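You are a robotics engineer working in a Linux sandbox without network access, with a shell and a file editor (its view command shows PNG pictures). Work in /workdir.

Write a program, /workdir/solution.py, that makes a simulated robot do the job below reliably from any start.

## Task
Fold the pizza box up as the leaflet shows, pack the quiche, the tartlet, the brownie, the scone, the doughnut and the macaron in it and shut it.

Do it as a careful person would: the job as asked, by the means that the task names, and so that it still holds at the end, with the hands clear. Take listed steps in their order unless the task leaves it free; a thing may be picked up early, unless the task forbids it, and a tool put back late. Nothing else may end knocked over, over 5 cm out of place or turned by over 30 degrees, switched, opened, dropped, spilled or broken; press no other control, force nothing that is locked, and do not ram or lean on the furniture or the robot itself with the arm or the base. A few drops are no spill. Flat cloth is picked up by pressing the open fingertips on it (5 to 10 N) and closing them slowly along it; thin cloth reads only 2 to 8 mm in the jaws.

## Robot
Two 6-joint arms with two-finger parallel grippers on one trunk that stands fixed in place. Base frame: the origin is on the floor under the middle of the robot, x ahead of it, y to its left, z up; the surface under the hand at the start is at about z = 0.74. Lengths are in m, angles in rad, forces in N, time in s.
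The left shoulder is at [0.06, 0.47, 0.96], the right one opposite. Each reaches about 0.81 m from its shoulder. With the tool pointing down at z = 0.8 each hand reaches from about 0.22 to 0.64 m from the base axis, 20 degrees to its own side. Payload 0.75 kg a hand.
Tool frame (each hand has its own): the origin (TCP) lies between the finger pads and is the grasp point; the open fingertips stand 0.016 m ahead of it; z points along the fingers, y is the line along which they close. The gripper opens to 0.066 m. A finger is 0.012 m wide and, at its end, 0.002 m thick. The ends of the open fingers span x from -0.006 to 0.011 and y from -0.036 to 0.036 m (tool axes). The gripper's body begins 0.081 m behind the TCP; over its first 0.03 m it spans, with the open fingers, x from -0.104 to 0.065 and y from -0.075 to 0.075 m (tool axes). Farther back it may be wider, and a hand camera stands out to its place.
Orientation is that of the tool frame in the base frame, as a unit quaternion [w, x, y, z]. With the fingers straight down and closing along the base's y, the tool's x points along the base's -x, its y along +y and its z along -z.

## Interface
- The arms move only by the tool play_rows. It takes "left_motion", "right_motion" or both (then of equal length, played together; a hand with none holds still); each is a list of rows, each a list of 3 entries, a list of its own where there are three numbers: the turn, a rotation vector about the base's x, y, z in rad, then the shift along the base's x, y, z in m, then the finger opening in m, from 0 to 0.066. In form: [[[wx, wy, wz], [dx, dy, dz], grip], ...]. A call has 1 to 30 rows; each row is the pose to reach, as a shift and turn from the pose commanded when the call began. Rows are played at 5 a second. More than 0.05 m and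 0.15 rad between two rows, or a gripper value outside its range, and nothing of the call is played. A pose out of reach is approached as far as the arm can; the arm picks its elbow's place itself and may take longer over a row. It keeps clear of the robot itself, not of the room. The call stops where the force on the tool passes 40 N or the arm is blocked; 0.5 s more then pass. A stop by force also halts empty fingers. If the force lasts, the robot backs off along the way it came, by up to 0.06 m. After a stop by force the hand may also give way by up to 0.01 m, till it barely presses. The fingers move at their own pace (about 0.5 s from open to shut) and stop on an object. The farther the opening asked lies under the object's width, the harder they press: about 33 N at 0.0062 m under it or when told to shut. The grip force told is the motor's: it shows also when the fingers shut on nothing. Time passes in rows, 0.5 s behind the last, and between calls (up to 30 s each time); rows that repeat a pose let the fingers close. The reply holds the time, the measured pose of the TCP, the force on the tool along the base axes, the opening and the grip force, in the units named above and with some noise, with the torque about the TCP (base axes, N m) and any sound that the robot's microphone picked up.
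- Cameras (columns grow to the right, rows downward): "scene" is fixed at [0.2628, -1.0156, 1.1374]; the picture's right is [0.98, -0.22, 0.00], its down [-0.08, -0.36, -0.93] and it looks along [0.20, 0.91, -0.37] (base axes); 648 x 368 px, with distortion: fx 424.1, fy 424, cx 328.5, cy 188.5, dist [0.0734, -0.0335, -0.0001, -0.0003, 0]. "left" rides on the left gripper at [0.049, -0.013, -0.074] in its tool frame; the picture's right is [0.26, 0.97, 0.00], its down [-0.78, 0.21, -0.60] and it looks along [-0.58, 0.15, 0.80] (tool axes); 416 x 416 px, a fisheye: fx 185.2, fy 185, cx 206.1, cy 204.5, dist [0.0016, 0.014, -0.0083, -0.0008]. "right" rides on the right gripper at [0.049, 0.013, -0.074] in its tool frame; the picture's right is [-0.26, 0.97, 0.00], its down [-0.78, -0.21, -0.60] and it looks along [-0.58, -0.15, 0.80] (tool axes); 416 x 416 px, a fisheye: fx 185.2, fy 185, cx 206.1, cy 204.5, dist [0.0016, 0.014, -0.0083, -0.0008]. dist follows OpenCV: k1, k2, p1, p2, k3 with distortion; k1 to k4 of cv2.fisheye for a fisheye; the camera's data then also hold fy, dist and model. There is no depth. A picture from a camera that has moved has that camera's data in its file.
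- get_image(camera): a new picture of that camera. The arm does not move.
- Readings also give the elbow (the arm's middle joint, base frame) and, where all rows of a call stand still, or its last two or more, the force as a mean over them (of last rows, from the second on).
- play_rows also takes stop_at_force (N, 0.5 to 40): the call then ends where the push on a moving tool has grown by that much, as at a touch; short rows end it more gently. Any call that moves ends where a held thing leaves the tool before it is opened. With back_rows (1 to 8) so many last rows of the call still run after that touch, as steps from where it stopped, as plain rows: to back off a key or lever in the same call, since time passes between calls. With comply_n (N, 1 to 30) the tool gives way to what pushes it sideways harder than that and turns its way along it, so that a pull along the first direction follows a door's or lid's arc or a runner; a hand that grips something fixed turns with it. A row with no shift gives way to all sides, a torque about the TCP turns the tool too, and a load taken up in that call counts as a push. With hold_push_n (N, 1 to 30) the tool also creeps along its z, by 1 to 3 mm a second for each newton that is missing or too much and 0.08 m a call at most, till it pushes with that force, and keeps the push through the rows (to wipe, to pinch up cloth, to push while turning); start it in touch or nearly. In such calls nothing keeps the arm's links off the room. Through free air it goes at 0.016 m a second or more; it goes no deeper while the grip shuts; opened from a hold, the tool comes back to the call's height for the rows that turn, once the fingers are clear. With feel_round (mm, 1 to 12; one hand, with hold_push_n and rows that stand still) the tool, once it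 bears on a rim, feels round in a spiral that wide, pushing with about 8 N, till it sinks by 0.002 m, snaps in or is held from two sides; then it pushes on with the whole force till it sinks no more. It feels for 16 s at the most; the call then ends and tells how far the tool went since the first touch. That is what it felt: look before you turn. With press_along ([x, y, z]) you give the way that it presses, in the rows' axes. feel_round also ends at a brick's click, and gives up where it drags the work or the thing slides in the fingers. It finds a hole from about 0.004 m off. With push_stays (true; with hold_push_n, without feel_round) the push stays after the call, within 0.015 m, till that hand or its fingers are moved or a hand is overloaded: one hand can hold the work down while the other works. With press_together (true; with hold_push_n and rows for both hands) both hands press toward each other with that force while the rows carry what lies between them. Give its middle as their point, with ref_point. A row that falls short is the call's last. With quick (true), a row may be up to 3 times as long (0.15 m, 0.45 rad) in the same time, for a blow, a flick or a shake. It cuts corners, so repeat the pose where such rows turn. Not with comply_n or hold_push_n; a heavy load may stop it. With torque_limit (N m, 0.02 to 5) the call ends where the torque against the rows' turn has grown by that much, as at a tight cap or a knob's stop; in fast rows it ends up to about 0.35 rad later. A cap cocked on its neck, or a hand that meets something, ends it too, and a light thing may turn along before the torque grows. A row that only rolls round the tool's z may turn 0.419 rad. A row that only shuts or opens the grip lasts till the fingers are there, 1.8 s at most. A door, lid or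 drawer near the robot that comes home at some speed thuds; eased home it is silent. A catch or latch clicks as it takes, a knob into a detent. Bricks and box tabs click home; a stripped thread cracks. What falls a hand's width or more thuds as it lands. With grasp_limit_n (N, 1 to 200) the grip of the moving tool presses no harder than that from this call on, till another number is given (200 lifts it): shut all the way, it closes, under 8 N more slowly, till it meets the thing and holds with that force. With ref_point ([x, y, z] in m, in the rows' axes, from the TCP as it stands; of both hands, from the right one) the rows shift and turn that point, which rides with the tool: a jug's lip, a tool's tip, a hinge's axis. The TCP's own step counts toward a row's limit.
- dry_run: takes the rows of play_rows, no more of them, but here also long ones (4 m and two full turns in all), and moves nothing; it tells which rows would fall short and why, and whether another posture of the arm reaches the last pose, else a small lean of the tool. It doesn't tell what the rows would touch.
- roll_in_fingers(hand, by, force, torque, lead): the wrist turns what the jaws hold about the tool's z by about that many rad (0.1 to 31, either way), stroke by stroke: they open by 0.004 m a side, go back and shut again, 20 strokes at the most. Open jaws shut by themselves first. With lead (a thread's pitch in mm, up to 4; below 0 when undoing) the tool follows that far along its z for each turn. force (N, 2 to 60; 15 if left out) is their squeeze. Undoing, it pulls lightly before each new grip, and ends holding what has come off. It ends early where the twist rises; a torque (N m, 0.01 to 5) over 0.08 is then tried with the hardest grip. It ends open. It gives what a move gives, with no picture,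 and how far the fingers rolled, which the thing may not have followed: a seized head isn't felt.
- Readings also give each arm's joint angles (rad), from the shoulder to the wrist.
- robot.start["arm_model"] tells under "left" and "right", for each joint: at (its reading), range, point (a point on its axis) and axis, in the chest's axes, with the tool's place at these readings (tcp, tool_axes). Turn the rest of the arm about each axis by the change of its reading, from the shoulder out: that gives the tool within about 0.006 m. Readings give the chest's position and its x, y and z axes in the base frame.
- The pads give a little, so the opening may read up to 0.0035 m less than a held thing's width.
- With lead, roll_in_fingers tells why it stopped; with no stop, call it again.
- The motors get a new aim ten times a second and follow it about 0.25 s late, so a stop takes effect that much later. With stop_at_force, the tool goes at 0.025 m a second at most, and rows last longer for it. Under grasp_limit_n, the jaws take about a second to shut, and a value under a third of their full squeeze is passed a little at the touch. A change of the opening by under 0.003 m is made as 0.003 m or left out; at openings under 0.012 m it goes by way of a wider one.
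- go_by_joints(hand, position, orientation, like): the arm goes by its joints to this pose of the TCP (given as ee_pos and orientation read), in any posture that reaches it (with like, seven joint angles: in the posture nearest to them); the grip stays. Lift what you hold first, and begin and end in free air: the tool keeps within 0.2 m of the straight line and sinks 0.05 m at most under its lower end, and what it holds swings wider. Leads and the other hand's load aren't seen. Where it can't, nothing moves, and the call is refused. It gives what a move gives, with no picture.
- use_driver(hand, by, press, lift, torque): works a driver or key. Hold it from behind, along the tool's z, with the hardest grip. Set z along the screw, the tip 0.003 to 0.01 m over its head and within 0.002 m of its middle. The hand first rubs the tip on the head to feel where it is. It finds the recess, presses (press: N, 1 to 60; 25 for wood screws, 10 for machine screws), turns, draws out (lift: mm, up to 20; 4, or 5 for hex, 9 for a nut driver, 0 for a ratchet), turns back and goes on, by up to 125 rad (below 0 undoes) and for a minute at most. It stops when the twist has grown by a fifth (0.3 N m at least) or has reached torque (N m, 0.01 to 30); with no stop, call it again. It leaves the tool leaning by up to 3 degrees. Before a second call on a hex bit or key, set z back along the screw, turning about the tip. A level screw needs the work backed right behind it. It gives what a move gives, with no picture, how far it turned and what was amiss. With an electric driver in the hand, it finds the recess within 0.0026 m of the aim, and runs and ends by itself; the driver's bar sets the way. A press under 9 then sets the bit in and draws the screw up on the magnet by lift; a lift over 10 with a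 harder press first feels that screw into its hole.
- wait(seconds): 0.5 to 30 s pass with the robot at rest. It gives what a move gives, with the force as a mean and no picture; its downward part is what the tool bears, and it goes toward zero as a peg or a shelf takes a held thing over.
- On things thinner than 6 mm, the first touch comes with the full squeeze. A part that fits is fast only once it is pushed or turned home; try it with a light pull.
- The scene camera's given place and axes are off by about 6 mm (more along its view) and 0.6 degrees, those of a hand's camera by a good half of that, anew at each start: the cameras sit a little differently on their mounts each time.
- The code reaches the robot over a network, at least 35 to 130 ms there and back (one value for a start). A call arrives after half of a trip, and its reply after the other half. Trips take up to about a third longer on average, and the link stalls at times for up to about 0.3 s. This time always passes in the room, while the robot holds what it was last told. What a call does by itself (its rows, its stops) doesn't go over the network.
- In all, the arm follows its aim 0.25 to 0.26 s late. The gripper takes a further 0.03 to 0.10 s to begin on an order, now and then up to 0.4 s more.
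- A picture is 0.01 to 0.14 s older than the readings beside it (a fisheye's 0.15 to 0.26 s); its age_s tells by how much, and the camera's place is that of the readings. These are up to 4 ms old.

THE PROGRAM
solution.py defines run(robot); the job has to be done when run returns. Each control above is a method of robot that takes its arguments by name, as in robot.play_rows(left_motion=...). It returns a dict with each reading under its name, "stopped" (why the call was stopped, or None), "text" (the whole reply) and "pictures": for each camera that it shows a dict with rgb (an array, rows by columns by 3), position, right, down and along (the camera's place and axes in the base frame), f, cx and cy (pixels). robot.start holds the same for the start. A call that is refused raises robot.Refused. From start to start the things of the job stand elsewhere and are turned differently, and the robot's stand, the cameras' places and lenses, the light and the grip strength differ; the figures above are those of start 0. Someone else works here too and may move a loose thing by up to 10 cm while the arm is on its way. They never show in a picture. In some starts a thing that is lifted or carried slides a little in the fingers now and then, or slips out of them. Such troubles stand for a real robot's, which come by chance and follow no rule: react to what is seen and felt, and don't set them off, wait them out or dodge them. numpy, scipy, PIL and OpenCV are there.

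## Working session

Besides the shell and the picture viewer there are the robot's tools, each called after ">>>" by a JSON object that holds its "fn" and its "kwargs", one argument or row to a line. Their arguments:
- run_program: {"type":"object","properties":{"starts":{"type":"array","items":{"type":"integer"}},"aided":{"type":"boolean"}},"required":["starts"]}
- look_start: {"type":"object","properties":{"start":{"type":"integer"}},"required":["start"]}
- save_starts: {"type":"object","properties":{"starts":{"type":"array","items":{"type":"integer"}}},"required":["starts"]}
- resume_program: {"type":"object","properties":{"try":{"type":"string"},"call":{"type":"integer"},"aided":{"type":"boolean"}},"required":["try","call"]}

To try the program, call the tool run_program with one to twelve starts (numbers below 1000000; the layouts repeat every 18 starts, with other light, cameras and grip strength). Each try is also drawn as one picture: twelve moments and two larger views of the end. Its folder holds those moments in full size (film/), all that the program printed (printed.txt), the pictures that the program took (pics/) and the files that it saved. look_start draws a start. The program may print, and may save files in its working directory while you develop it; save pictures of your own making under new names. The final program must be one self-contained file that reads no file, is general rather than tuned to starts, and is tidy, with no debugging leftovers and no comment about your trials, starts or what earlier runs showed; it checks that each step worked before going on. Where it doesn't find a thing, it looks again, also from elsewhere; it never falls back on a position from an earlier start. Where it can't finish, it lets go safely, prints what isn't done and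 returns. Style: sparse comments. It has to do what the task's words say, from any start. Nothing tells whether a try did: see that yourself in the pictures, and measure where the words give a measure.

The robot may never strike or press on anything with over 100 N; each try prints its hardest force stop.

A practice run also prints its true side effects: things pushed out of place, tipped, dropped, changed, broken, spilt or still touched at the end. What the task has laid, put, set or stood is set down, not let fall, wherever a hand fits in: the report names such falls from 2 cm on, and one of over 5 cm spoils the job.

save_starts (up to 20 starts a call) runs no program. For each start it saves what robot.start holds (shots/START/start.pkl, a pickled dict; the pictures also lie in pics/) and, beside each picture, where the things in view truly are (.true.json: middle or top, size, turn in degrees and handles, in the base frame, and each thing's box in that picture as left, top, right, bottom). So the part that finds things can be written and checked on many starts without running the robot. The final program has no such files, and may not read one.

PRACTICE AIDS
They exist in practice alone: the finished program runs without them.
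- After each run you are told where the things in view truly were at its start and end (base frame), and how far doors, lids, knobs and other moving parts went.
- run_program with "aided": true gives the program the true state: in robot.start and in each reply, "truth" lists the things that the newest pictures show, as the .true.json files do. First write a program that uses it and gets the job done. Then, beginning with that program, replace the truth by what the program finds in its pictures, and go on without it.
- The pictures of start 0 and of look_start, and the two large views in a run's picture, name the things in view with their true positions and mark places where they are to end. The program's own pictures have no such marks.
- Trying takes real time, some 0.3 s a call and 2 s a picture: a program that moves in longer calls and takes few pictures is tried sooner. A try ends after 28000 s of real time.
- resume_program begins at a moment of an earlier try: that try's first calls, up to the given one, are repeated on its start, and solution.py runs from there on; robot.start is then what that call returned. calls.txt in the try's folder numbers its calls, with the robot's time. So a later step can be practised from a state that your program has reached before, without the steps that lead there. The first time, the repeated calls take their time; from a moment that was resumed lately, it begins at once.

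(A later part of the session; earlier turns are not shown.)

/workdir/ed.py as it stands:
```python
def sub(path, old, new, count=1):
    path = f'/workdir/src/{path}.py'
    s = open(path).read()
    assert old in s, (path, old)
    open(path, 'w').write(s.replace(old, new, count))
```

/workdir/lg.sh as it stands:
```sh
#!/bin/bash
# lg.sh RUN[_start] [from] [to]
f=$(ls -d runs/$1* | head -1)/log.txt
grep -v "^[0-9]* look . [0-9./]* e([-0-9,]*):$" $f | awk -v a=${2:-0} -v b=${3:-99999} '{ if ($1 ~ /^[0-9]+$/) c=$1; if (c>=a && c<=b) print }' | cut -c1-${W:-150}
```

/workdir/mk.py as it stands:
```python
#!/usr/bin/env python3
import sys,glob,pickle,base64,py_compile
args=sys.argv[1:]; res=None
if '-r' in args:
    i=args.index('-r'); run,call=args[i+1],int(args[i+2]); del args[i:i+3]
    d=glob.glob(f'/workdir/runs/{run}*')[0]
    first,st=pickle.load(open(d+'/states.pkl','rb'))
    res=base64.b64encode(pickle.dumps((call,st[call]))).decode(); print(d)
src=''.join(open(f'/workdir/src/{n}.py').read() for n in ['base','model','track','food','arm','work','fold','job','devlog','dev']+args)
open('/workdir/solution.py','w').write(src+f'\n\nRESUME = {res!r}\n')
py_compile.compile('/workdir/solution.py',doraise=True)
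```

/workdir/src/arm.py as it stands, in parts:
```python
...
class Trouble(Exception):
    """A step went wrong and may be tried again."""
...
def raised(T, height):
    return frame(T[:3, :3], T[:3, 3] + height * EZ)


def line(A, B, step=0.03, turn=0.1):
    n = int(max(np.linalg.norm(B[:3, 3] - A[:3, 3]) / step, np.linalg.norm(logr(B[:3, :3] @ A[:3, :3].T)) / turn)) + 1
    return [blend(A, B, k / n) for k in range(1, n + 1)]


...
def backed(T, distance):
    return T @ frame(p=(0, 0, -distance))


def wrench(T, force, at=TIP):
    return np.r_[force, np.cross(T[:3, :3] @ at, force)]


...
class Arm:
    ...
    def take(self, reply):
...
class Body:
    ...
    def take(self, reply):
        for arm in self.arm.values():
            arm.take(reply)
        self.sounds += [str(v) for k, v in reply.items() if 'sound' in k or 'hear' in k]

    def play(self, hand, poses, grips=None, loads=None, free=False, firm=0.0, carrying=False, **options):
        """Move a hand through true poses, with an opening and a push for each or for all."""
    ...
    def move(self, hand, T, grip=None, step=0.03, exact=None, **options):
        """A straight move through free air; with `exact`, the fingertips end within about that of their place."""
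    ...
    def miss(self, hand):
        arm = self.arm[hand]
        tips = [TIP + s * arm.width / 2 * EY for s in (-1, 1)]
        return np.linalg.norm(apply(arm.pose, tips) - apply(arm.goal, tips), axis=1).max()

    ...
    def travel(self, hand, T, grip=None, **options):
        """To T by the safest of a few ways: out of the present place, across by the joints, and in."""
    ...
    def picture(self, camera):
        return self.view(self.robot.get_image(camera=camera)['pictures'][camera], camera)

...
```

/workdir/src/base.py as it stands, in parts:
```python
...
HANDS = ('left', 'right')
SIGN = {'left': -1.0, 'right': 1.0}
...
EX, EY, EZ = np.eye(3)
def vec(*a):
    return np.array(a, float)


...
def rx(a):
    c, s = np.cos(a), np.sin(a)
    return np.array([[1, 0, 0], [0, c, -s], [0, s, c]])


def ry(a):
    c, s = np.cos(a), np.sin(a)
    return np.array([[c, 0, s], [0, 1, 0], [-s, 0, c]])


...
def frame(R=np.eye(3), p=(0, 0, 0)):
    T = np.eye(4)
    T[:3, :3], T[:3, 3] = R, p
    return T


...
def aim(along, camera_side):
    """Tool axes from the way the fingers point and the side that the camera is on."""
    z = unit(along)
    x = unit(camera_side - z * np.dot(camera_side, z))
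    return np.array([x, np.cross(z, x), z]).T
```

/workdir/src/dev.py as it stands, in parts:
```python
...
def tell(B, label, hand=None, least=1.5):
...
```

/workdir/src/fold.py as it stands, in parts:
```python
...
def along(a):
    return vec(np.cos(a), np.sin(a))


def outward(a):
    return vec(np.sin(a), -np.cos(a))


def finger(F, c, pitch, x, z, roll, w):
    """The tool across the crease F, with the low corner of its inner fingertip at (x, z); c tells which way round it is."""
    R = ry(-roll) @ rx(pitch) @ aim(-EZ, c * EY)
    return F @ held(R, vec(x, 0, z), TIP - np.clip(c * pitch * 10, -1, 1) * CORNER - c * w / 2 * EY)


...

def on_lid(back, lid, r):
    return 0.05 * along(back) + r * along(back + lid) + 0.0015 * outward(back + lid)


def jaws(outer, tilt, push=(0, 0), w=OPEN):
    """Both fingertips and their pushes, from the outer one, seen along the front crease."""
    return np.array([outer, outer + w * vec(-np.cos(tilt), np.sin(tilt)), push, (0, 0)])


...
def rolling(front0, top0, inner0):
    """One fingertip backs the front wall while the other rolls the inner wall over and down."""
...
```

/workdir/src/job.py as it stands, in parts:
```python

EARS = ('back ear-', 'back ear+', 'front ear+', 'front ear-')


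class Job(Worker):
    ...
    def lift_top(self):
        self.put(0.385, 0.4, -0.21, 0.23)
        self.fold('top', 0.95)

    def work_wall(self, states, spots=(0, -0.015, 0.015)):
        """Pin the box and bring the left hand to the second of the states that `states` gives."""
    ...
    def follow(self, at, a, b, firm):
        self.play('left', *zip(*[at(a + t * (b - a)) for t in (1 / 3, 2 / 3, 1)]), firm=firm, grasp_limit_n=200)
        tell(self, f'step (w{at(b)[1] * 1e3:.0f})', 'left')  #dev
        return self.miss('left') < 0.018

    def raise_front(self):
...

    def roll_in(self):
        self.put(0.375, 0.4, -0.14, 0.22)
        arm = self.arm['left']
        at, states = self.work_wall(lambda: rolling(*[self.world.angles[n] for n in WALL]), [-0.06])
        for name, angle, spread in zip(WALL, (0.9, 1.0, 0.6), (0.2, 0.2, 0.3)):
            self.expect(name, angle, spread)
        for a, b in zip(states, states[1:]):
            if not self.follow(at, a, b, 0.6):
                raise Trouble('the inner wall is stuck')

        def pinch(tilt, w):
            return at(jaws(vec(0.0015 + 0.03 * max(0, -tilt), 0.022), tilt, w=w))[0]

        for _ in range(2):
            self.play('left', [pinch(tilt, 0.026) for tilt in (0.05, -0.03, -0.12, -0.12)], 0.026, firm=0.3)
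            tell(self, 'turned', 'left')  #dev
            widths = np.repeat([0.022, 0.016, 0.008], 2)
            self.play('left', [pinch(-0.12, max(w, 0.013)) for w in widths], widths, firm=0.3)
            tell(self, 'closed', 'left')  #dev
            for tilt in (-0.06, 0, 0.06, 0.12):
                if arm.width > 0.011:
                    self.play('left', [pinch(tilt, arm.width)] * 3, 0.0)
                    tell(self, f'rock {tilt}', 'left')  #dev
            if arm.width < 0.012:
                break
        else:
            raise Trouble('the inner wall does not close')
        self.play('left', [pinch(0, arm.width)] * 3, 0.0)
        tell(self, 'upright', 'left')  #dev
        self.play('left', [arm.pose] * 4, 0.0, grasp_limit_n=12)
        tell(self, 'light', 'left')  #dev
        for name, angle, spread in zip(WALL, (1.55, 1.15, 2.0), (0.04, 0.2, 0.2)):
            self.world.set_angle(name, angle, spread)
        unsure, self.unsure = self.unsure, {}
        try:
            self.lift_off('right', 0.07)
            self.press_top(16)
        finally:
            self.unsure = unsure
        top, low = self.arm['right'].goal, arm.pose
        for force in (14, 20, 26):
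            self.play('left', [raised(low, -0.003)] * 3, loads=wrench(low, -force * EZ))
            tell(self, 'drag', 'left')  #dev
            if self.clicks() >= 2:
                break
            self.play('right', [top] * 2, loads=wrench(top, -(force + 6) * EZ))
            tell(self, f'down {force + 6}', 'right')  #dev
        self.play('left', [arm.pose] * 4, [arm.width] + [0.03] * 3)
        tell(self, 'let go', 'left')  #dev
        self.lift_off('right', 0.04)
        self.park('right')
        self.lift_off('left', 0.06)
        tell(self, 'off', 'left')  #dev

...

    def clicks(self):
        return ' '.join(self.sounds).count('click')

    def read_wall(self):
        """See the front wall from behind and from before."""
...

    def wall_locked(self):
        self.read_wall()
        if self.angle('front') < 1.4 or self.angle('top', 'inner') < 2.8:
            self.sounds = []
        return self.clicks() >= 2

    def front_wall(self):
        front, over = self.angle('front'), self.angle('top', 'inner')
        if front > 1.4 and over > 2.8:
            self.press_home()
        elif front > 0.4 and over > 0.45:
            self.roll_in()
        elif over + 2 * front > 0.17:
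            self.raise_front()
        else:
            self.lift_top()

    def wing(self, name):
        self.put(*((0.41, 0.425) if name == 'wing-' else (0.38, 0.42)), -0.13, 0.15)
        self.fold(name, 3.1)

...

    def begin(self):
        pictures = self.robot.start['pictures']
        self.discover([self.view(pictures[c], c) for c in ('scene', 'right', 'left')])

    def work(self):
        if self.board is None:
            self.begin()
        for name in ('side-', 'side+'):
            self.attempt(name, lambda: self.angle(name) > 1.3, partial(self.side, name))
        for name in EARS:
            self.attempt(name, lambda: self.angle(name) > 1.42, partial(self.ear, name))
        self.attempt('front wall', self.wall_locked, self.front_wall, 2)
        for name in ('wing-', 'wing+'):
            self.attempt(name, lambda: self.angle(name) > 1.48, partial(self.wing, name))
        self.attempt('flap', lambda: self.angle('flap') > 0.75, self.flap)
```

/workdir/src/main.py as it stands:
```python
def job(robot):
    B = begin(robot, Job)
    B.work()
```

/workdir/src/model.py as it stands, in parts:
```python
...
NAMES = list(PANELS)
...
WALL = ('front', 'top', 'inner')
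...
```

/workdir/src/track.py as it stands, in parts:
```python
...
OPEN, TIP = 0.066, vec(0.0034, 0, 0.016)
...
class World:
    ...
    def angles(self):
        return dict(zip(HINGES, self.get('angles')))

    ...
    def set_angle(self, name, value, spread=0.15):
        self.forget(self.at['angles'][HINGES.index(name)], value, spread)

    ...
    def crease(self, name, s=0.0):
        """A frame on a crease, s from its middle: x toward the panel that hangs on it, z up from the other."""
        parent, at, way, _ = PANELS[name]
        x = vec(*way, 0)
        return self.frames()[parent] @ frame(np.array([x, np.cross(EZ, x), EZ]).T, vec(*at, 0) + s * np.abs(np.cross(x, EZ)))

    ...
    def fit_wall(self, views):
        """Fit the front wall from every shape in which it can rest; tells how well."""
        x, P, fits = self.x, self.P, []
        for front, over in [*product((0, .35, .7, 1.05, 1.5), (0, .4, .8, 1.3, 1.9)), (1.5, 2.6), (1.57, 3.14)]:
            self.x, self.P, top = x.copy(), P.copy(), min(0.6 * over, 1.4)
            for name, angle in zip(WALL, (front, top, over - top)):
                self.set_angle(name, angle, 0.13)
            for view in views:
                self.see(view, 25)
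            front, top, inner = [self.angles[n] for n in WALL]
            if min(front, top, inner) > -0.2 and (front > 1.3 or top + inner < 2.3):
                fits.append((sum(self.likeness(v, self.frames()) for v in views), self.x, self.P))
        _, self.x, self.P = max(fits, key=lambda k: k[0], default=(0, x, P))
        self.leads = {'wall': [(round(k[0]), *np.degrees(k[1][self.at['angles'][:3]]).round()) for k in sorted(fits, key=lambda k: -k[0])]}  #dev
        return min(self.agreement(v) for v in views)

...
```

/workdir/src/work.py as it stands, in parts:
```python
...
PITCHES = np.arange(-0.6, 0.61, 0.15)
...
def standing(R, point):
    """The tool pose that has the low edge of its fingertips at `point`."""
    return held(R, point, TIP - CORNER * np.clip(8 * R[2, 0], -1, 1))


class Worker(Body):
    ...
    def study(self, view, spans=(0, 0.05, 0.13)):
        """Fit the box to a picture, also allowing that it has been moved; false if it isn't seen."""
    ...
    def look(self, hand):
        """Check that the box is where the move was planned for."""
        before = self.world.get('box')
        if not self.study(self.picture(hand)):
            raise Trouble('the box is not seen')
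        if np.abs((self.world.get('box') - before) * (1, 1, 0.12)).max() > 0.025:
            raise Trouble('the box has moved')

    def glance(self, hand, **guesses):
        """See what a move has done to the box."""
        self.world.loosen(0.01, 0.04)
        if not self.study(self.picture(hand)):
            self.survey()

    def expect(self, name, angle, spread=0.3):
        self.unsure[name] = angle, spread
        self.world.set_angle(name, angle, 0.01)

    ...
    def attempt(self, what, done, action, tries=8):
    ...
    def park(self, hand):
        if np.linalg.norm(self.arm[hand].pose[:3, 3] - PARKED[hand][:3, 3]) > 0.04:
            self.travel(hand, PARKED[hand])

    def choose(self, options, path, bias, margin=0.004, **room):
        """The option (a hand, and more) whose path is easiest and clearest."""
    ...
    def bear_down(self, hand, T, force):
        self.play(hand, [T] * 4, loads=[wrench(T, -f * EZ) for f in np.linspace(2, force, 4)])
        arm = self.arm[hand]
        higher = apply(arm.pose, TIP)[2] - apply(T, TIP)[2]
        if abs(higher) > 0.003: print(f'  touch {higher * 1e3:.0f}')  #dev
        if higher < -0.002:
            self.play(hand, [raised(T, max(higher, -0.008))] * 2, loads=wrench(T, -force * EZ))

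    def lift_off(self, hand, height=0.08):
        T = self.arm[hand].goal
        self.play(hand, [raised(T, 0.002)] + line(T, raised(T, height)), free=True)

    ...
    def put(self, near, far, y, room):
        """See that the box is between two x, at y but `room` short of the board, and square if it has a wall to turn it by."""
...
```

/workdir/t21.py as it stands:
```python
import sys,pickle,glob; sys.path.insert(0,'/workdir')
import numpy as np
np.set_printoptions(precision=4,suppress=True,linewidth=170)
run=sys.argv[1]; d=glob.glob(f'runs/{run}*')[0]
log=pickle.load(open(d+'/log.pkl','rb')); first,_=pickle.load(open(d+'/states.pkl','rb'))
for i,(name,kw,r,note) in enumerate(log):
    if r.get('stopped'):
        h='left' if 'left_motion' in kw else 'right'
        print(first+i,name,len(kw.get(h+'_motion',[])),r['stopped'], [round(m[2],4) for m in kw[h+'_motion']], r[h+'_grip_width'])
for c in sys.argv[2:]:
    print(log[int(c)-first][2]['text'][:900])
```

```bash
cd /workdir && cat > /tmp/e1.py <<'EOF'
import sys; sys.path.insert(0,'/workdir')
from ed import sub
s=open('/workdir/src/job.py').read()
a=s.index("    def roll_in(self):"); b=s.index("    def clicks(self):")
s=s[:a]+'''    def roll_in(self):
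        self.put(0.375, 0.4, -0.14, 0.22)
        at, states = self.work_wall(lambda: rolling(*[self.world.angles[n] for n in WALL]), [-0.06])
        self.expect('front', 0.9)
        for a, b in zip(states, states[1:]):
            if not self.follow(at, a, b, 0.6):
                raise Trouble('the inner wall is stuck')
        self.pinch_wall(at)
        self.unsure = {}
        for name, angle, spread in zip(WALL, (1.55, 1.15, 2.0), (0.04, 0.2, 0.2)):
            self.world.set_angle(name, angle, spread)
        self.lift_off('right', 0.07)
        self.hold_wall('right', 16, (0.06, 0.075), (0.4, 0.5, 0.6, 0.7), 0.0)
        top, low = self.arm['right'].goal, self.arm['left'].pose
        for force in (14, 20, 26):
            if self.clicks() < 2:
                self.play('right', [top] * 2, loads=wrench(top, -(force + 4) * EZ))
                self.play('left', [raised(low, -0.003)] * 3, loads=wrench(low, -force * EZ))
                tell(self, f'drag {force}', HANDS)  #dev
        self.play('left', [self.arm['left'].pose] * 3, 0.03)
        self.play('right', [top] * 3, loads=wrench(top, -28 * EZ))
        tell(self, 'home', HANDS)  #dev
        self.lift_off('right', 0.04)
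        self.park('right')
        self.lift_off('left', 0.06)

    def pinch_wall(self, at):
        """Shut the left hand on the rolled wall; rocking it helps the tabs over the base."""
        def pose(tilt, w):
            return at(jaws(vec(0.0015 + 0.03 * max(0, -tilt), 0.022), tilt, w=w))[0]

        arm, widths = self.arm['left'], np.repeat([0.022, 0.016, 0.008], 2)
        for _ in range(3):
            self.play('left', [pose(tilt, 0.026) for tilt in (0.05, -0.03, -0.12, -0.12)], 0.026, firm=0.3)
            self.play('left', [pose(-0.12, max(w, 0.013)) for w in widths], widths, firm=0.3)
            tell(self, 'closed', 'left')  #dev
            for tilt in (-0.06, 0, 0.06, 0.12):
                if arm.width > 0.011:
                    self.play('left', [pose(tilt, arm.width)] * 3, 0.0)
                    tell(self, f'rock {tilt}', 'left')  #dev
            if 0.006 < arm.width < 0.012:
                self.play('left', [pose(0, arm.width)] * 3, 0.0)
                self.play('left', [arm.pose] * 4, 0.0, grasp_limit_n=12)
                tell(self, 'light', 'left')  #dev
                return
        raise Trouble('the inner wall does not close')

    def hold_wall(self, hand, force, spots=(0,), leans=(0.6,), width=OPEN):
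        """Press the fingertips on the top of the front wall."""
        def path(hand, u, lean, pitch):
            R = rx(SIGN[hand] * lean) @ ry(pitch) @ aim(-EZ, -SIGN[hand] * EY)
            return [self.world.box @ standing(R, vec(u, 0.098, z)) for z in (0.09, 0.061, 0.0525)]

        how = self.choose(product([hand], spots, leans, [0] if width else (0, 0.1, 0.2, 0.3)), path,
                          lambda hand, u, lean, pitch: lean + pitch, margin=0.018, width=width, skip=NAMES)
        self.travel(hand, path(*how)[0], width)
        self.look(hand)
        self.move(hand, path(*how)[1], exact=0.0015)
        self.bear_down(hand, path(*how)[2], force)
        tell(self, 'on wall', hand)  #dev

    def press_home(self):
        self.put(0.375, 0.42, -0.14, 0.15)
        self.park('right')
        self.hold_wall('left', 28, leans=(0.3, 0.4, 0.5, 0.6))
        self.lift_off('left', 0.06)

'''+s[b:]
a=s.index("    def wall_locked(self):"); b=s.index("    def wing(self")
s=s[:a]+'''    def wall_locked(self):
        self.read_wall()
        if self.angle('front') < 1.4:
            self.sounds = []
        return self.clicks() >= 2

    def front_wall(self):
        front, over = self.angle('front'), self.angle('top', 'inner')
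        if front > 1.4:
            self.press_home()
        elif front > 0.4 and over > 0.45:
            self.roll_in()
        elif over + 2 * front > 0.17:
            self.raise_front()
        else:
            self.lift_top()

'''+s[b:]
a=s.index("    def begin(self):")
s=s[:a]+'''    def over_lid(self, c, pitch, point, roll, w=0.0):
        return finger(self.world.crease('back'), c, pitch, *point, roll, w)

    def lift_lid(self):
        """Crease the back wall by lifting the lid at its flap, so that a finger fits under it."""
        def at(hand, c, pitch, k, out=0.0):
            back, lid, flap = [self.world.angles[n] for n in LID]
            back, lid = back + k * (1.05 - back), lid + k * (0.25 - lid)
            return self.over_lid(c, pitch, on_flap(back, lid, flap, 0.018 + out, 0), back + lid + flap - np.pi / 2)

        self.put(*PACKING)
        self.park('right')
        self.hold_wall('left', 12)
        how = self.choose(product(['right'], (-1, 1), PITCHES), lambda *k: [at(*k, 0, 0.05)] + [at(*k, x) for x in (0, 0.5, 1)],
                          lambda hand, c, pitch: abs(pitch), margin=-1)
        self.travel('right', at(*how, 0, 0.05), 0.04)
        self.look('right')
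        self.move('right', at(*how, 0), exact=0.003)
        self.play('right', [self.arm['right'].goal] * 7, 0.0, grasp_limit_n=12)
        tell(self, 'gripped', 'right')  #dev
        if self.arm['right'].width < 0.001:
            raise Trouble('the flap is not held')
        poses = [at(*how, k) for k in np.r_[np.linspace(0, 1, 15)[1:], np.linspace(1, 0.2, 10)[1:]]]
        away = poses[-1:] * 3 + [at(*how, 0.2, out) for out in (0.02, 0.04, 0.06)]
        self.expect('back', 0.25, 0.2)
        self.play('right', poses)
        self.play('right', away, 0.04, free=True)
        self.lift_off('left')
        self.glance('right')

    def swing_lid(self):
        """Sweep the lid up and over from behind, till the right hand's fingers hold both it and the back wall."""
        start = self.angle('back', 'lid')

        def at(hand, c, pitch, total, out=0.0):
            lid = max(min(0.2, total - 0.25), 0, min(self.world.angles['lid'], total - 0.2), total - np.pi / 2)
            tilt = np.interp(total, [0.2, 0.5, 1.2, 1.9, 2.6], [0.88, 1.05, 1.0, 0.75, 0.65])
            r = np.interp(total, [0.2, 0.5, 1.2, 1.9], [0.178, 0.165, 0.15, 0.06]) + out
            w = np.interp(total, [1.1, 1.8], [0, OPEN])
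            return self.over_lid(c, pitch, np.maximum(on_lid(total - lid, lid, r, 0.001), (-1, 0.005)), -tilt, w), w

        self.park('right')
        self.hold_wall('left', 12)
        totals = np.linspace(start - 0.15, 2.7, 12)
        how = self.choose(product(['right'], (-1, 1), PITCHES), lambda *k: [at(*k, t)[0] for t in totals],
                          lambda hand, c, pitch: 2 * abs(pitch), margin=-1)
        T, w = at(*how, totals[0], 0.07 * (start < 1))
        self.travel('right', raised(T, 0.03), w)
        self.look('right')
        self.move('right', at(*how, totals[0], 0.037 * (start < 1))[0], exact=0.003)
        self.move('right', at(*how, totals[0])[0])
        marks = [totals[0]] + [t for t in (0.6, 1.2, 1.9, 2.2, 2.5) if t > start] + [2.7]
        self.expect('back', 1.0, 0.4)
        self.expect('lid', 0.5, 0.4)
        for a, b in zip(marks, marks[1:]):
            if b == marks[-1]:
                T = self.arm['left'].goal
                self.play('left', [raised(T, 0.003)] + line(T, frame(p=(0, 0.06, 0.06)) @ T), free=True)
            self.play('right', *zip(*[at(*how, t) for t in np.linspace(a, b, 9)[1:]]), firm=0.5)
            tell(self, f'lid {np.degrees(b):.0f}', 'right')  #dev
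            if self.miss('right') > 0.018:
                raise Trouble('the lid is stuck')
        self.unsure = {}
        self.world.set_angle('back', 1.55, 0.05)
        self.world.set_angle('lid', 1.08, 0.08)
        return how[1:]

    def shut(self):
        """The right hand lowers the lid while the left hand's fingertips tuck the flap in."""
        def clamp(lid):
            tip = on_lid(np.pi / 2, lid, 0.055, 0.001)
            return self.over_lid(*behind, tip, -np.arccos(min(0.95, (0.003 - tip[0]) / OPEN)), OPEN)

        def tuck(hand, c, pitch, lid, flap, out=0.0):
            return self.over_lid(c, pitch, on_flap(np.pi / 2, lid, flap, 0.027) + (-out, 0), 0.65)

        def press(hand, c, pitch, up):
            return self.over_lid(c, pitch, vec(-0.175, 0.051 + up), 0.4)

        self.put(*PACKING)
        behind, flap = self.swing_lid(), self.world.angles['flap']
        how = self.choose(product(['left'], (-1, 1), PITCHES),
                          lambda *k: [tuck(*k, 1.15, flap, 0.04), tuck(*k, 1.15, 1.83), tuck(*k, 1.4, 1.83), press(*k, 0)],
                          lambda hand, c, pitch: abs(pitch), margin=-1)
        self.travel('left', tuck(*how, 1.15, flap, 0.04), 0.0)
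        self.play('right', [clamp(lid) for lid in np.linspace(1.1, 1.2, 4)], firm=0.5)
        self.world.set_angle('lid', 1.15, 0.08)
        self.look('left')
        lid, flap = self.world.angles['lid'], self.world.angles['flap']
        slack = 1.2 - lid
        self.move('left', tuck(*how, lid, flap, 0.008), exact=0.002)
        self.play('left', [tuck(*how, lid, a) for a in np.linspace(flap, 1.83, 8)], firm=0.3)
        tell(self, 'in', HANDS)  #dev
        for lid in np.linspace(lid, 1.4, 5)[1:]:
            self.play('right', [clamp(lid + slack)] * 2, firm=0.5)
            self.play('left', [tuck(*how, lid, 1.83)] * 2, firm=0.5)
            tell(self, f'down {np.degrees(lid):.0f}', HANDS)  #dev
        T = clamp(1.43 + slack)
        self.play('right', [T] * 3, loads=wrench(T, -8 * EZ), firm=0.3)
        tell(self, 'more', HANDS)  #dev
        self.play('left', [raised(tuck(*how, 1.4, 1.83, out), 0.002) for out in np.linspace(0, 0.035, 6)], free=True)
        self.move('left', raised(self.arm['left'].goal, 0.05))
        self.world.set_angle('lid', 1.5, 0.08)
        self.world.set_angle('flap', 1.6, 0.08)
        self.look('left')
        self.move('left', press(*how, 0.05))
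        self.play('left', [press(*how, up) for up in np.r_[np.linspace(0.04, 0, 8), 0, 0]], loads=wrench(press(*how, 0), -7 * EZ))
        tell(self, 'press', HANDS)  #dev
        self.take(self.robot.wait(seconds=15))
        self.move('right', backed(raised(self.arm['right'].goal, 0.01), 0.08))
        tell(self, 'right off', HANDS)  #dev
        self.move('left', raised(self.arm['left'].goal, 0.1), step=0.01)
        self.expect('lid', 1.5, 0.25)
        self.glance('left')

'''+s[a:]
s+='''        self.attempt('lifting the lid', lambda: self.angle('back') > 0.12, self.lift_lid)
        tell(self, '== shut')  #dev
        self.shut()
        self.take(self.robot.wait(seconds=30)); self.study(self.picture('left')); self.study(self.picture('scene'))
'''
s=s.replace("EARS = ('back ear-', 'back ear+', 'front ear+', 'front ear-')","EARS = ('back ear-', 'back ear+', 'front ear+', 'front ear-')\nLID = ('back', 'lid', 'flap')\nPACKING = 0.355, 0.38, -0.08, 0.14")
s=s.replace("self.front_wall, 2)","self.front_wall, 10)")
open('/workdir/src/job.py','w').write(s)
sub('fold','''def on_lid(back, lid, r):
    return 0.05 * along(back) + r * along(back + lid) + 0.0015 * outward(back + lid)
''','''def on_lid(back, lid, r, off=0.0):
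    """A point on the outer face of the lid, or `off` it, seen along the back crease."""
    return 0.05 * along(back) + r * along(back + lid) + (0.0015 + off) * outward(back + lid)


def on_flap(back, lid, flap, r, off=0.0015):
    return on_lid(back, lid, 0.1935, -0.0015) + r * along(back + lid + flap) + off * outward(back + lid + flap)
''')
sub('track',"[*product((0, .35, .7, 1.05, 1.5), (0, .4, .8, 1.3, 1.9)), (1.5, 2.6), (1.57, 3.14)]","[*product((0, .35, .7, 1.05), (0, .4, .8, 1.3, 1.9)), (1.57, 3.14)]")
sub('track',"(front > 1.3 or top + inner < 2.3)","(top + inner > 2.8 if front > 1.3 else top + inner < 2.3)")
EOF
python3 /tmp/e1.py && ./mk.py main -r 062 383
```

```text
/workdir/runs/062_start3
```

>>> {"fn": "resume_program", "kwargs": {
  "try": "062_start3",
  "call": 383,
  "aided": true
}}

```text
start 3: the program ran to its end; ended at 925 s after 186 calls; force stops 0; side effects: none; picture: runs/063_start3/film.png
truly, at the start (base frame, m): pizza box middle [0.416, -0.166, 0.741], turned 151.0 degrees; quiche middle [0.541, 0.125, 0.759], turned 76.0 degrees; pizza box inside top [0.415, -0.168, 0.743], turned 151.0 degrees; tartlet middle [0.561, 0.205, 0.759], turned 76.0 degrees; brownie middle [0.461, 0.145, 0.76], turned 76.0 degrees; scone middle [0.481, 0.225, 0.763], turned 76.0 degrees; doughnut middle [0.382, 0.165, 0.761], turned 76.0 degrees; macaron middle [0.402, 0.245, 0.761], turned 76.0 degrees; pizza box right side middle [0.309, -0.107, 0.741], turned to 0.0 degrees (shut 90.0, open 0.0); pizza box right front ear middle [0.371, 0.004, 0.741], turned to 0.0 degrees (shut 90.0, open 0.0); pizza box right back ear middle [0.248, -0.218, 0.741], turned to 0.0 degrees (shut 90.0, open 0.0); pizza box front wall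 middle [0.477, -0.055, 0.741], turned to -0.0 degrees (shut 90.0, open 0.0); pizza box wall top middle [0.49, -0.03, 0.741], turned to -0.0 degrees (shut 90.0, open 0.0); pastry board middle [0.471, 0.185, 0.745], turned 76.0 degrees; pizza box inner wall middle [0.504, -0.006, 0.741], turned to 0.0 degrees (shut 90.0, open 0.0); pizza box back wall middle [0.354, -0.277, 0.741], turned to -0.0 degrees (shut 90.0, open 0.0)
truly, at the end (base frame, m): pizza box middle [0.52, -0.256, 0.741], turned 141.0 degrees; quiche middle [0.541, 0.125, 0.759], turned 76.0 degrees; pizza box inside top [0.519, -0.258, 0.743], turned 141.0 degrees; tartlet middle [0.561, 0.205, 0.759], turned 76.0 degrees; brownie middle [0.461, 0.145, 0.76], turned 76.0 degrees; scone middle [0.481, 0.225, 0.763], turned 76.0 degrees; doughnut middle [0.382, 0.165, 0.761], turned 76.0 degrees; macaron middle [0.402, 0.245, 0.761], turned 76.0 degrees; pizza box right lid wing middle [0.276, -0.382, 0.749], turned to 2.1 degrees (shut 90.0, open 0.0); pizza box lid middle [0.365, -0.45, 0.748], turned to 2.3 degrees (shut 90.0, open 0.0); pizza box lid flap middle [0.292, -0.54, 0.748], turned to -20.7 degrees (shut 90.0, open 0.0); pizza box right back ear middle [0.404, -0.291, 0.767], turned to 87.1 degrees (shut 90.0, open 0.0); pizza box left lid wing middle [0.45, -0.522, 0.748], turned to 0.3 degrees (shut 90.0, open 0.0); pizza box back wall middle [0.441, -0.355, 0.742], turned to 1.1 degrees (shut 90.0, open 0.0); pizza box left back ear middle [0.512, -0.377, 0.767], turned to 87.3 degrees (shut 90.0, open 0.0); pizza box right side middle [0.445, -0.196, 0.767], turned to 89.1 degrees (shut 90.0, open 0.0)
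truly, parts that move: pizza box right side turns from 90 (shut) to 0 (open) degrees: 0 at the start, 0 to 89.4 on the way, 89.1 at the end; pizza box right front ear turns from 90 (shut) to 0 (open) degrees: 0 at the start, 0 to 91.6 on the way, 89.6 at the end; pizza box right back ear turns from 90 (shut) to 0 (open) degrees: 0 at the start, 0 to 87.7 on the way, 87.1 at the end; pizza box front wall turns from 90 (shut) to 0 (open) degrees: -0 at the start, -0 to 90.5 on the way, 89.5 at the end; pizza box wall top turns from 90 (shut) to 0 (open) degrees: -0 at the start, -0 to 81.8 on the way, 81.6 at the end; pizza box inner wall turns from 90 (shut) to 0 (open) degrees: 0 at the start, 0 to 118.6 on the way, 97.5 at the end; pizza box back wall turns from 90 (shut) to 0 (open) degrees: -0 at the start, -2.8 to 1.6 on the way, 1.1 at the end; pizza box left back ear turns from 90 (shut) to 0 (open) degrees: 87.9 at the start, 87.3 to 87.9 on the way, 87.3 at the end
569 calls, cpu 61
  doubts {'side-': (90, 90)}
  doubts {'side-': (91, 91)}
  doubts {'side-': (88, 88)}
Traceback (most recent call last):
  File "solution.py", line 1997, in run
    job(robot)
    ~~~^^^^^^^
  File "solution.py", line 2008, in job
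    B.work()
    ~~~~~~^^
  File "solution.py", line 1869, in work
    self.attempt(name, lambda: self.angle(name) > 1.48, partial(self.wing, name))
    ~~~~~~~~~~~~^^^^^^^^^^^^^^^^^^^^^^^^^^^^^^^^^^^^^^^^^^^^^^^^^^^^^^^^^^^^^^^^^
  File "solution.py", line 1212, in attempt
    raise Failed(what)
<run_path>.Failed: wing-
```

```bash
cd /workdir && W=150 ./lg.sh 063 | grep -v "bend\|catch" | tail -70
```

```text
427 look r 0.06/287 0.16/311 0.19/303 LOST e(-27,9,1) [be-~82 !] [w-~34 lead 11 !]: back=-3 lid=-5 box(440,-141,880,-2,t57)
430 look r 0.25/186 0.42/240 0.56/281 e(9,10,2) [be-~82 !] [w-~6 lead -8 !] [flap~0 !]: back=1 lid=2 flap=-19 box(466,-236,741,-35,t0)
433 look r 0.83/233 e(6,12,1) [be-~81 !] [w-~22 lead 5 !] [flap~0 !]:
433 == wing-:
  chose right side- -1 0.0 cost 0.00 strain 0.00
436 look r 0.89/177 e(9,13,1) [fe+~84 !] [fe-~83 !] [be-~80 !]:
440 put at [ 0.42 -0.13  0.  ]: box(414,-142,741,-2,t0) r(-1,1,-1) w40 g0 F(-0,-0,-1)
441 look r 0.91/185 e(6,12,1) [fe+~84 !] [fe-~83 !] [be-~79 !]:
  chose right 1 0.0 0.02 cost 0.06 strain 0.00
444 look r 0.57/216 0.51/241 0.42/261 e(4,3,1) [be-~79 !] [w-~20 !] [flap~0 !]:
453 look r 0.65/267 e(3,9,1) [be-~77 !] [w-~34 lead 1 !] [flap~0 !]: flap=-7
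  doubts {'side-': (89, 89)}
456 look r 0.74/133 e(1,8,1) [be-~77 !] [w-~6 lead -1 !] [flap~-0 !]:
459 look r 0.57/381 0.57/381 0.57/380 e(4,11,1) [be-~77 !] [w-~12 lead 2 !] [flap~-0 !]:
459 == wing-:
  chose right 1 0.0 0.02 cost 0.09 strain 0.03
462 look r 0.54/205 0.57/269 0.41/302 e(4,5,1) [be-~77 !] [w-~11 !] [flap~-0 !]:
471 look r 0.08/243 0.11/331 0.20/283 LOST e(-28,9,1) [be-~77 !] [w-~38 lead 8 !] [flap~-0 !]: back=-3 lid=-5 flap=-9 box(443,-146,883,-2,t57)
  doubts {'side-': (89, 89)}
474 look r 0.33/223 0.34/224 0.58/281 e(4,12,1) [be-~77 !] [w-~9 lead -1 !] [flap~-0 !]: back=1 lid=2 flap=-20 box(511,-249,741,-35,t0)
477 look r 0.84/280 e(1,11,1) [be-~77 !] [w-~19 lead 4 !] [flap~-0 !]:
477 == wing-:
  chose right side- -1 0.0 cost 0.00 strain 0.00
480 look r 0.86/171 e(4,10,1) [fe+~83 !] [fe-~81 !] [be-~77 !] [top~73 !]:
484 put at [ 0.42 -0.13  0.  ]: box(421,-143,741,-2,t0) r(-1,3,-2) w40 g0 F(0,0,-1)
485 look r 0.89/172 e(2,10,1) [fe+~83 !] [fe-~81 !] [be-~77 !] [top~74 !]:
  chose right -1 0.0 0.02 cost 0.06 strain 0.00
488 look r 0.75/61 e(5,10,1) [be-~77 !] [w-~19 !] [flap~-0 !]:
498 look r 0.86/86 e(-1,8,1) [be-~77 !] [w-~16 lead 1 !] [flap~-0 !]: flap=-7
  doubts {'side-': (90, 90)}
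501 look r 0.71/126 e(0,8,1) [be-~77 !] [w-~8 lead -1 !] [flap~-0 !]:
504 look r 0.69/372 e(3,12,1) [be-~77 !] [w-~11 lead 2 !] [flap~-0 !]:
504 == wing-:
  chose right 1 0.0 0.02 cost 0.07 strain 0.01
507 look r 0.49/204 0.52/213 0.41/251 e(2,5,1) [be-~77 !] [w-~10 !] [flap~-0 !]:
517 look r 0.08/331 0.10/318 0.13/287 LOST e(-27,9,2) [be-~77 !] [w-~36 lead 12 !] [flap~-0 !]: back=-3 lid=-5 flap=-9 box(446,-147,881,-3,t57)
  doubts {'side-': (91, 91)}
520 look r 0.32/215 0.32/216 0.64/274 e(7,14,1) [be-~77 !] [w-~11 lead -1 !] [flap~-0 !]: back=1 lid=2 flap=-18 box(525,-253,741,-38,t0)
523 look r 0.78/237 e(6,16,1) [be-~76 !] [w-~20 lead 2 !] [flap~-0 !]:
523 == wing-:
  chose right side- -1 0.0 cost 0.00 strain 0.00
526 look r 0.89/167 e(10,14,1) [fe+~83 !] [fe-~81 !] [be-~76 !] [top~60 !]:
530 put at [ 0.42 -0.13  0.  ]: box(418,-144,741,-1,t0) r(-1,1,-3) w40 g0 F(1,-0,-1)
531 look r 0.94/173 e(5,14,1) [fe+~83 !] [fe-~82 !] [be-~75 !] [top~60 !]:
  chose right 1 0.0 -0.01 cost 0.05 strain 0.02
534 look r 0.56/193 0.56/194 0.56/193 e(6,12,1) [be-~75 !] [w-~19 !] [flap~-0 !]:
544 look r 0.70/218 e(6,12,-0) [be-~74 !] [w-~37 lead 1 !] [flap~-0 !]: flap=-7
  doubts {'side-': (88, 88)}
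547 look r 0.71/163 e(4,9,0) [be-~74 !] [w-~11 lead -1 !] [flap~-0 !]:
550 look r 0.73/374 e(4,12,0) [be-~75 !] [w-~8 lead 2 !] [flap~-0 !]:
550 == wing-:
  chose right 1 0.0 0.02 cost 0.07 strain 0.01
553 look r 0.63/186 e(0,5,1) [be-~74 !] [w-~8 !] [flap~-0 !]:
563 look r 0.08/334 0.14/299 0.18/307 LOST e(-29,9,3) [be-~74 !] [w-~36 lead 11 !] [flap~-0 !]: back=-3 lid=-5 flap=-9 box(444,-148,885,-3,t56)
566 look r 0.32/206 0.32/214 0.54/281 LOST e(-104,117,39) [be-~74 !] [w-~36 lead 2 !] [flap~-0 !]: back=1 lid=2 flap=-21 box(520,-256,741,-39,t0)
569 look r 0.20/333 0.18/329 0.77/227 e(3,18,1) [be-~74 !] [w-~26 lead 1 !] [flap~-0 !]:
Traceback (most recent call last):
  File "solution.py", line 1997, in run
    job(robot)
    ~~~^^^^^^^
  File "solution.py", line 2008, in job
    B.work()
    ~~~~~~^^
  File "solution.py", line 1869, in work
    self.attempt(name, lambda: self.angle(name) > 1.48, partial(self.wing, name))
    ~~~~~~~~~~~~^^^^^^^^^^^^^^^^^^^^^^^^^^^^^^^^^^^^^^^^^^^^^^^^^^^^^^^^^^^^^^^^^
  File "solution.py", line 1212, in attempt
    raise Failed(what)
<run_path>.Failed: wing-
```

```bash
cd /workdir && W=150 ./lg.sh 063 0 427; python3 t21.py 063 | cut -c1-200 | head
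```

```text
  wall (145, 91.0, 80.0, 100.0) (115, 9.0, -7.0, -7.0)
389 look l 0.82/283 e(6,6,1) [front~91 lead -1] [top~80 lead -1] [inner~100 lead -1]: s+=89 fe-=90 be+=88 be-=88 front=90 top=82 inner=97 box(388,-138
389 == wing-:
  chose right side- -1 0.0 cost 0.00 strain 0.00
394 look r 0.84/144 e(6,7,1) [fe+~84 !]: s-=89 fe+=90
398 put at [ 0.415 -0.13   0.   ]: box(411,-139,742,-2,t0) r(-0,0,-2) w40 g0 F(-0,0,-1)
399 look r 0.86/147 e(5,6,1) [fe+~84 !]:
  chose right 1 0.0 0.02 cost 0.24 strain 0.18
402 look r 0.59/230 0.58/230 0.58/230 e(5,8,1):
405 catch -0.045 floor 1.1 (w61) a16: r(-2,-1,-0) w59 g7 F(-2,0,25)
406 bend 21 r0.21 (w57) a14: box(408,-139,742,-2,t0) r(5,-1,-2) w43 g0 F(3,1,18)
409 look r 0.54/251 0.54/252 0.54/247 e(4,8,1) [be-~82 !] [w-~36 lead 0 !]:
  doubts {'side-': (88, 88)}
412 look r 0.79/166 e(4,8,1) [be-~82 !] [w-~1 lead -1]:
415 look r 0.62/388 e(6,9,1) [w-~11 lead 2 !]:
415 == wing-:
  chose right 1 0.0 0.02 cost 0.09 strain 0.03
418 look r 0.57/200 0.53/272 0.53/237 e(4,7,1) [be-~82 !] [w-~7 !]:
422 bend 38 r0.38 (w58) a16: r(1,-0,-1) w48 g0 F(2,0,19)
423 bend 70 r0.78 (w51) a16: r(-0,0,-3) w43 g0 F(0,-1,18)
424 bend 77 r0.87 (w49) a16: r(-1,-0,-3) w42 g0 F(-1,1,20)
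427 look r 0.06/287 0.16/311 0.19/303 LOST e(-27,9,1) [be-~82 !] [w-~34 lead 11 !]: back=-3 lid=-5 box(440,-141,880,-2,t57)
```

```bash
cd /workdir && cat t7.py | head -30; python3 t7.py 063 402 409 418 427
```

```text
import sys
from dv import *
L=load(sys.argv[1]); first=pickle.load(open(glob.glob(f'runs/{int(sys.argv[1]):03d}*/states.pkl')[0],'rb'))[0]
S=[s for s in shots(L) if len(sys.argv)<3 or str(s['i']+first) in sys.argv[2:]]
print([(s['i']+first,s['cam']) for s in shots(L)])
if len(sys.argv)>2: sheet([s['pic']['rgb'] for s in S],min(3,len(S)),labels=[s['i']+first for s in S])
[(386, 'right'), (389, 'left'), (394, 'right'), (399, 'right'), (402, 'right'), (409, 'right'), (412, 'right'), (415, 'right'), (418, 'right'), (427, 'right'), (430, 'right'), (433, 'right'), (436, 'right'), (441, 'right'), (444, 'right'), (453, 'right'), (456, 'right'), (459, 'right'), (462, 'right'), (471, 'right'), (474, 'right'), (477, 'right'), (480, 'right'), (485, 'right'), (488, 'right'), (498, 'right'), (501, 'right'), (504, 'right'), (507, 'right'), (517, 'right'), (520, 'right'), (523, 'right'), (526, 'right'), (531, 'right'), (534, 'right'), (544, 'right'), (547, 'right'), (550, 'right'), (553, 'right'), (563, 'right'), (566, 'right'), (569, 'right')]
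```

View /workdir/v/a.png

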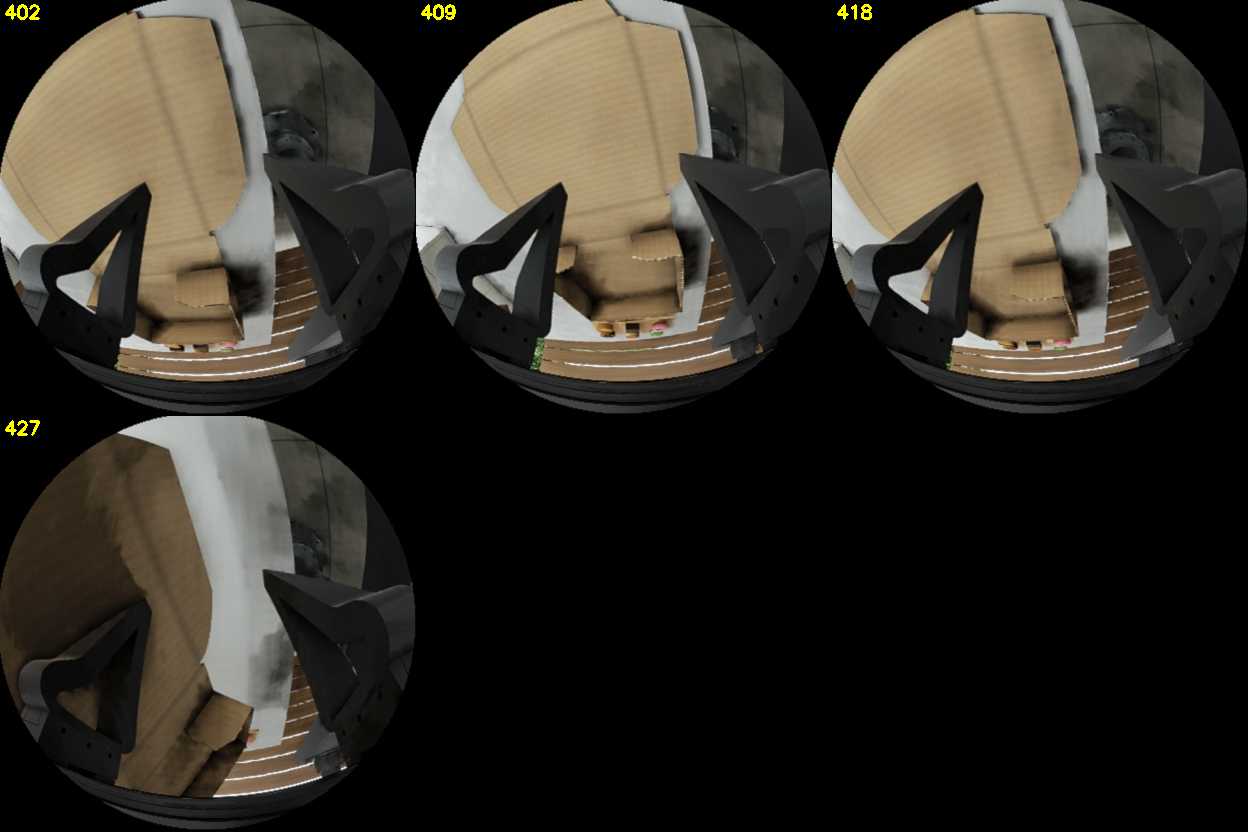

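```bash
cd /workdir && W=120 ./lg.sh 063 430 565 | grep "bend\|catch\|look r 0.0\|chose right [-1]"; echo; W=120 ./lg.sh 056 0 100 | grep "bend\|catch\|nip" | head -24
```

```text
  chose right 1 0.0 0.02 cost 0.06 strain 0.00
448 bend 52 r0.36 (w56) a19: lid=0 flap=0 r(1,-1,-1) w47 g0 F(1,-1,22)
449 bend 83 r0.72 (w47) a17: r(-0,-1,-2) w38 g0 F(1,0,20)
450 bend 97 r0.87 (w42) a16: box(411,-143,742,-2,t0) r(-2,-1,-4) w33 g0 F(0,0,16)
  chose right 1 0.0 0.02 cost 0.09 strain 0.03
466 bend 43 r0.38 (w57) a18: flap=0 r(2,-2,-1) w49 g0 F(3,-0,19)
467 bend 74 r0.77 (w50) a16: r(0,-1,-3) w40 g0 F(1,1,16)
468 bend 84 r0.87 (w47) a17: r(-1,-1,-3) w39 g0 F(0,1,18)
471 look r 0.08/243 0.11/331 0.20/283 LOST e(-28,9,1) [be-~77 !] [w-~38 lead 8 !] [flap~-0 !]: back=-3 lid=-5 flap=-9 bo
  chose right -1 0.0 0.02 cost 0.06 strain 0.00
493 bend 51 r0.36 (w56) a20: lid=0 flap=-0 r(3,-0,-1) w48 g0 F(3,0,19)
494 bend 82 r0.73 (w47) a18: box(418,-143,742,-2,t0) r(0,-0,-2) w39 g0 F(1,0,23)
495 bend 95 r0.87 (w43) a17: r(-1,-1,-4) w34 g0 F(1,-0,18)
  chose right 1 0.0 0.02 cost 0.07 strain 0.01
512 bend 41 r0.38 (w57) a17: w-=2 flap=0 box(414,-144,742,-3,t0) r(1,-0,-1) w49 g0 F(0,-0,22)
513 bend 73 r0.77 (w50) a16: r(0,0,-3) w40 g0 F(1,1,18)
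514 bend 81 r0.87 (w48) a16: r(-1,-0,-4) w40 g0 F(0,1,18)
517 look r 0.08/331 0.10/318 0.13/287 LOST e(-27,9,2) [be-~77 !] [w-~36 lead 12 !] [flap~-0 !]: back=-3 lid=-5 flap=-9 b
  chose right 1 0.0 -0.01 cost 0.05 strain 0.02
539 bend 50 r0.36 (w56) a18: lid=0 flap=0 r(0,1,-1) w49 g0 F(0,-1,24)
540 bend 82 r0.73 (w48) a17: r(-1,0,-2) w39 g0 F(-1,1,21)
541 bend 94 r0.87 (w43) a16: box(415,-144,742,-1,t0) r(-2,0,-4) w34 g0 F(-1,-0,17)
  chose right 1 0.0 0.02 cost 0.07 strain 0.01
558 bend 40 r0.38 (w57) a19: flap=0 r(3,-0,-0) w51 g0 F(2,0,21)
559 bend 71 r0.78 (w51) a17: r(1,0,-2) w42 g0 F(1,1,20)
560 bend 80 r0.87 (w48) a17: r(-0,0,-3) w42 g0 F(2,2,18)
563 look r 0.08/334 0.14/299 0.18/307 LOST e(-29,9,3) [be-~74 !] [w-~36 lead 11 !] [flap~-0 !]: back=-3 lid=-5 flap=-9 b

19 catch -0.045 floor -0.4 (w61) a8: r(-1,-2,-1) w58 g6 F(-1,-3,25)
20 bend 21 r0.26 (w57) a8: s-=20 r(1,0,-0) w56 g10 F(-1,1,22)
21 bend 52 r0.75 (w54) a6: s-=4 box(404,-203,741,-29,t0) r(3,-1,-5) w39 g0 F(3,2,16)
35 catch -0.045 floor -0.3 (w61) a8: r(-3,-1,-2) w59 g8 F(-2,1,25)
36 bend 21 r0.20 (w56) a9: s-=20 r(1,-1,1) w58 g10 F(-2,-2,27)
37 bend 52 r0.69 (w54) a6: s-=52 r(-1,-1,0) w51 g6 F(-2,-1,25)
38 bend 64 r0.87 (w52) a-0: s-=56 r(-6,-1,-2) w47 g10 F(-4,1,24)
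49 bend 55 r0.42 (w56) a15: s-=59 r(1,3,0) w54 g6 F(2,2,24)
50 bend 87 r0.85 (w49) a8: s-=86 r(-5,2,-1) w42 g8 F(-2,5,22)
51 bend 89 r0.87 (w48) a4: s-=82 r(-9,1,-2) w41 g8 F(-2,4,21)
65 bend 75 r0.32 (w51) a24: s-=80 r(3,-0,-2) w44 g0 F(2,1,20)
66 bend 107 r0.59 (w36) a23: s-=105 r(-1,0,-0) w33 g0 F(0,0,22)
67 bend 138 r0.68 (w18) a22: s-=129 r(-3,-0,-1) w16 g0 F(-2,1,22)
68 bend 143 r0.74 (w17) a21: s-=135 r(-3,-0,-1) w14 g4 F(-1,2,24)
69 nipped: fe-=-3 be-=-3 r(-6,-1,-2) w10 g7 F(0,5,17)
89 catch -0.045 floor -1.3 (w61) a8: r(3,-4,-2) w61 g7 F(6,2,17)
90 bend 21 r0.26 (w57) a8: s+=23 r(1,-3,1) w59 g13 F(7,2,20)
91 bend 52 r0.75 (w54) a6: s+=6 r(-2,-1,-2) w40 g0 F(5,4,21)
```

```bash
cd /workdir && grep -l "wing" runs/04*/printed.txt | tr '\n' ' '; for r in 043 044 045; do grep -h "bend\|catch\|nip\|wing" runs/$r*/printed.txt | cut -c1-150 | head -22; echo; done
```

```text
runs/040_start15/printed.txt runs/041_start15/printed.txt runs/042_start15/printed.txt runs/043_start15/printed.txt runs/045_start15/printed.txt runs/047_start15/printed.txt fold wing+ right -1 -0.6 -0.01 0.76
541 bend 70 r0.29 (w52) a24: be+=92 w+=70 box(421,-127,741,0,t0) r(1,1,-1) w44 g0 F(5,-0,13)
542 bend 102 r0.54 (w38) a27: s+=90 w+=80 r(2,-0,1) w37 g2 F(6,1,12)
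544 bend 133 r0.68 (w22) a27: be+=97 w+=99 box(420,-121,742,-5,t0) r(1,0,0) w20 g1 F(5,1,11)
545 bend 161 r0.87 (w11) a29: be+=95 w+=116 box(417,-120,746,-4,t2) r(0,0,0) w13 g12 F(0,1,10)
fold wing+ right -1 -0.45 0.02 0.55
557 bend 88 r0.17 (w47) a37: w+=83 r(1,-0,0) w46 g0 F(7,2,13)
558 bend 120 r0.33 (w35) a38: w+=110 r(0,-1,0) w34 g4 F(7,2,12)
559 bend 151 r0.68 (w21) a37: w+=147 r(1,1,1) w19 g0 F(6,2,18)
560 bend 169 r0.76 (w11) a37: w+=163 r(1,0,-1) w9 g10 F(7,2,17)
fold wing+ right -1 -0.6 0.02 0.56
571 bend 115 r0.01 (w47) a42: box(411,-120,741,-5,t0) r(3,3,-0) w46 g0 F(6,1,12)
572 bend 147 r0.33 (w34) a48: w+=112 box(409,-118,742,-8,t0) r(-2,-1,-5) w32 g1 F(5,2,9)
573 bend 178 r0.60 (w6) a43: w+=157 r(6,-1,4) w11 g17 F(6,-1,23)
swing (np.float64(-1.5707963267948966), np.float64(1.1102230246251565e-16)) 0.07049244815626003


swing (-1, np.float64(1.1102230246251565e-16)) 1.2253804214756248
```

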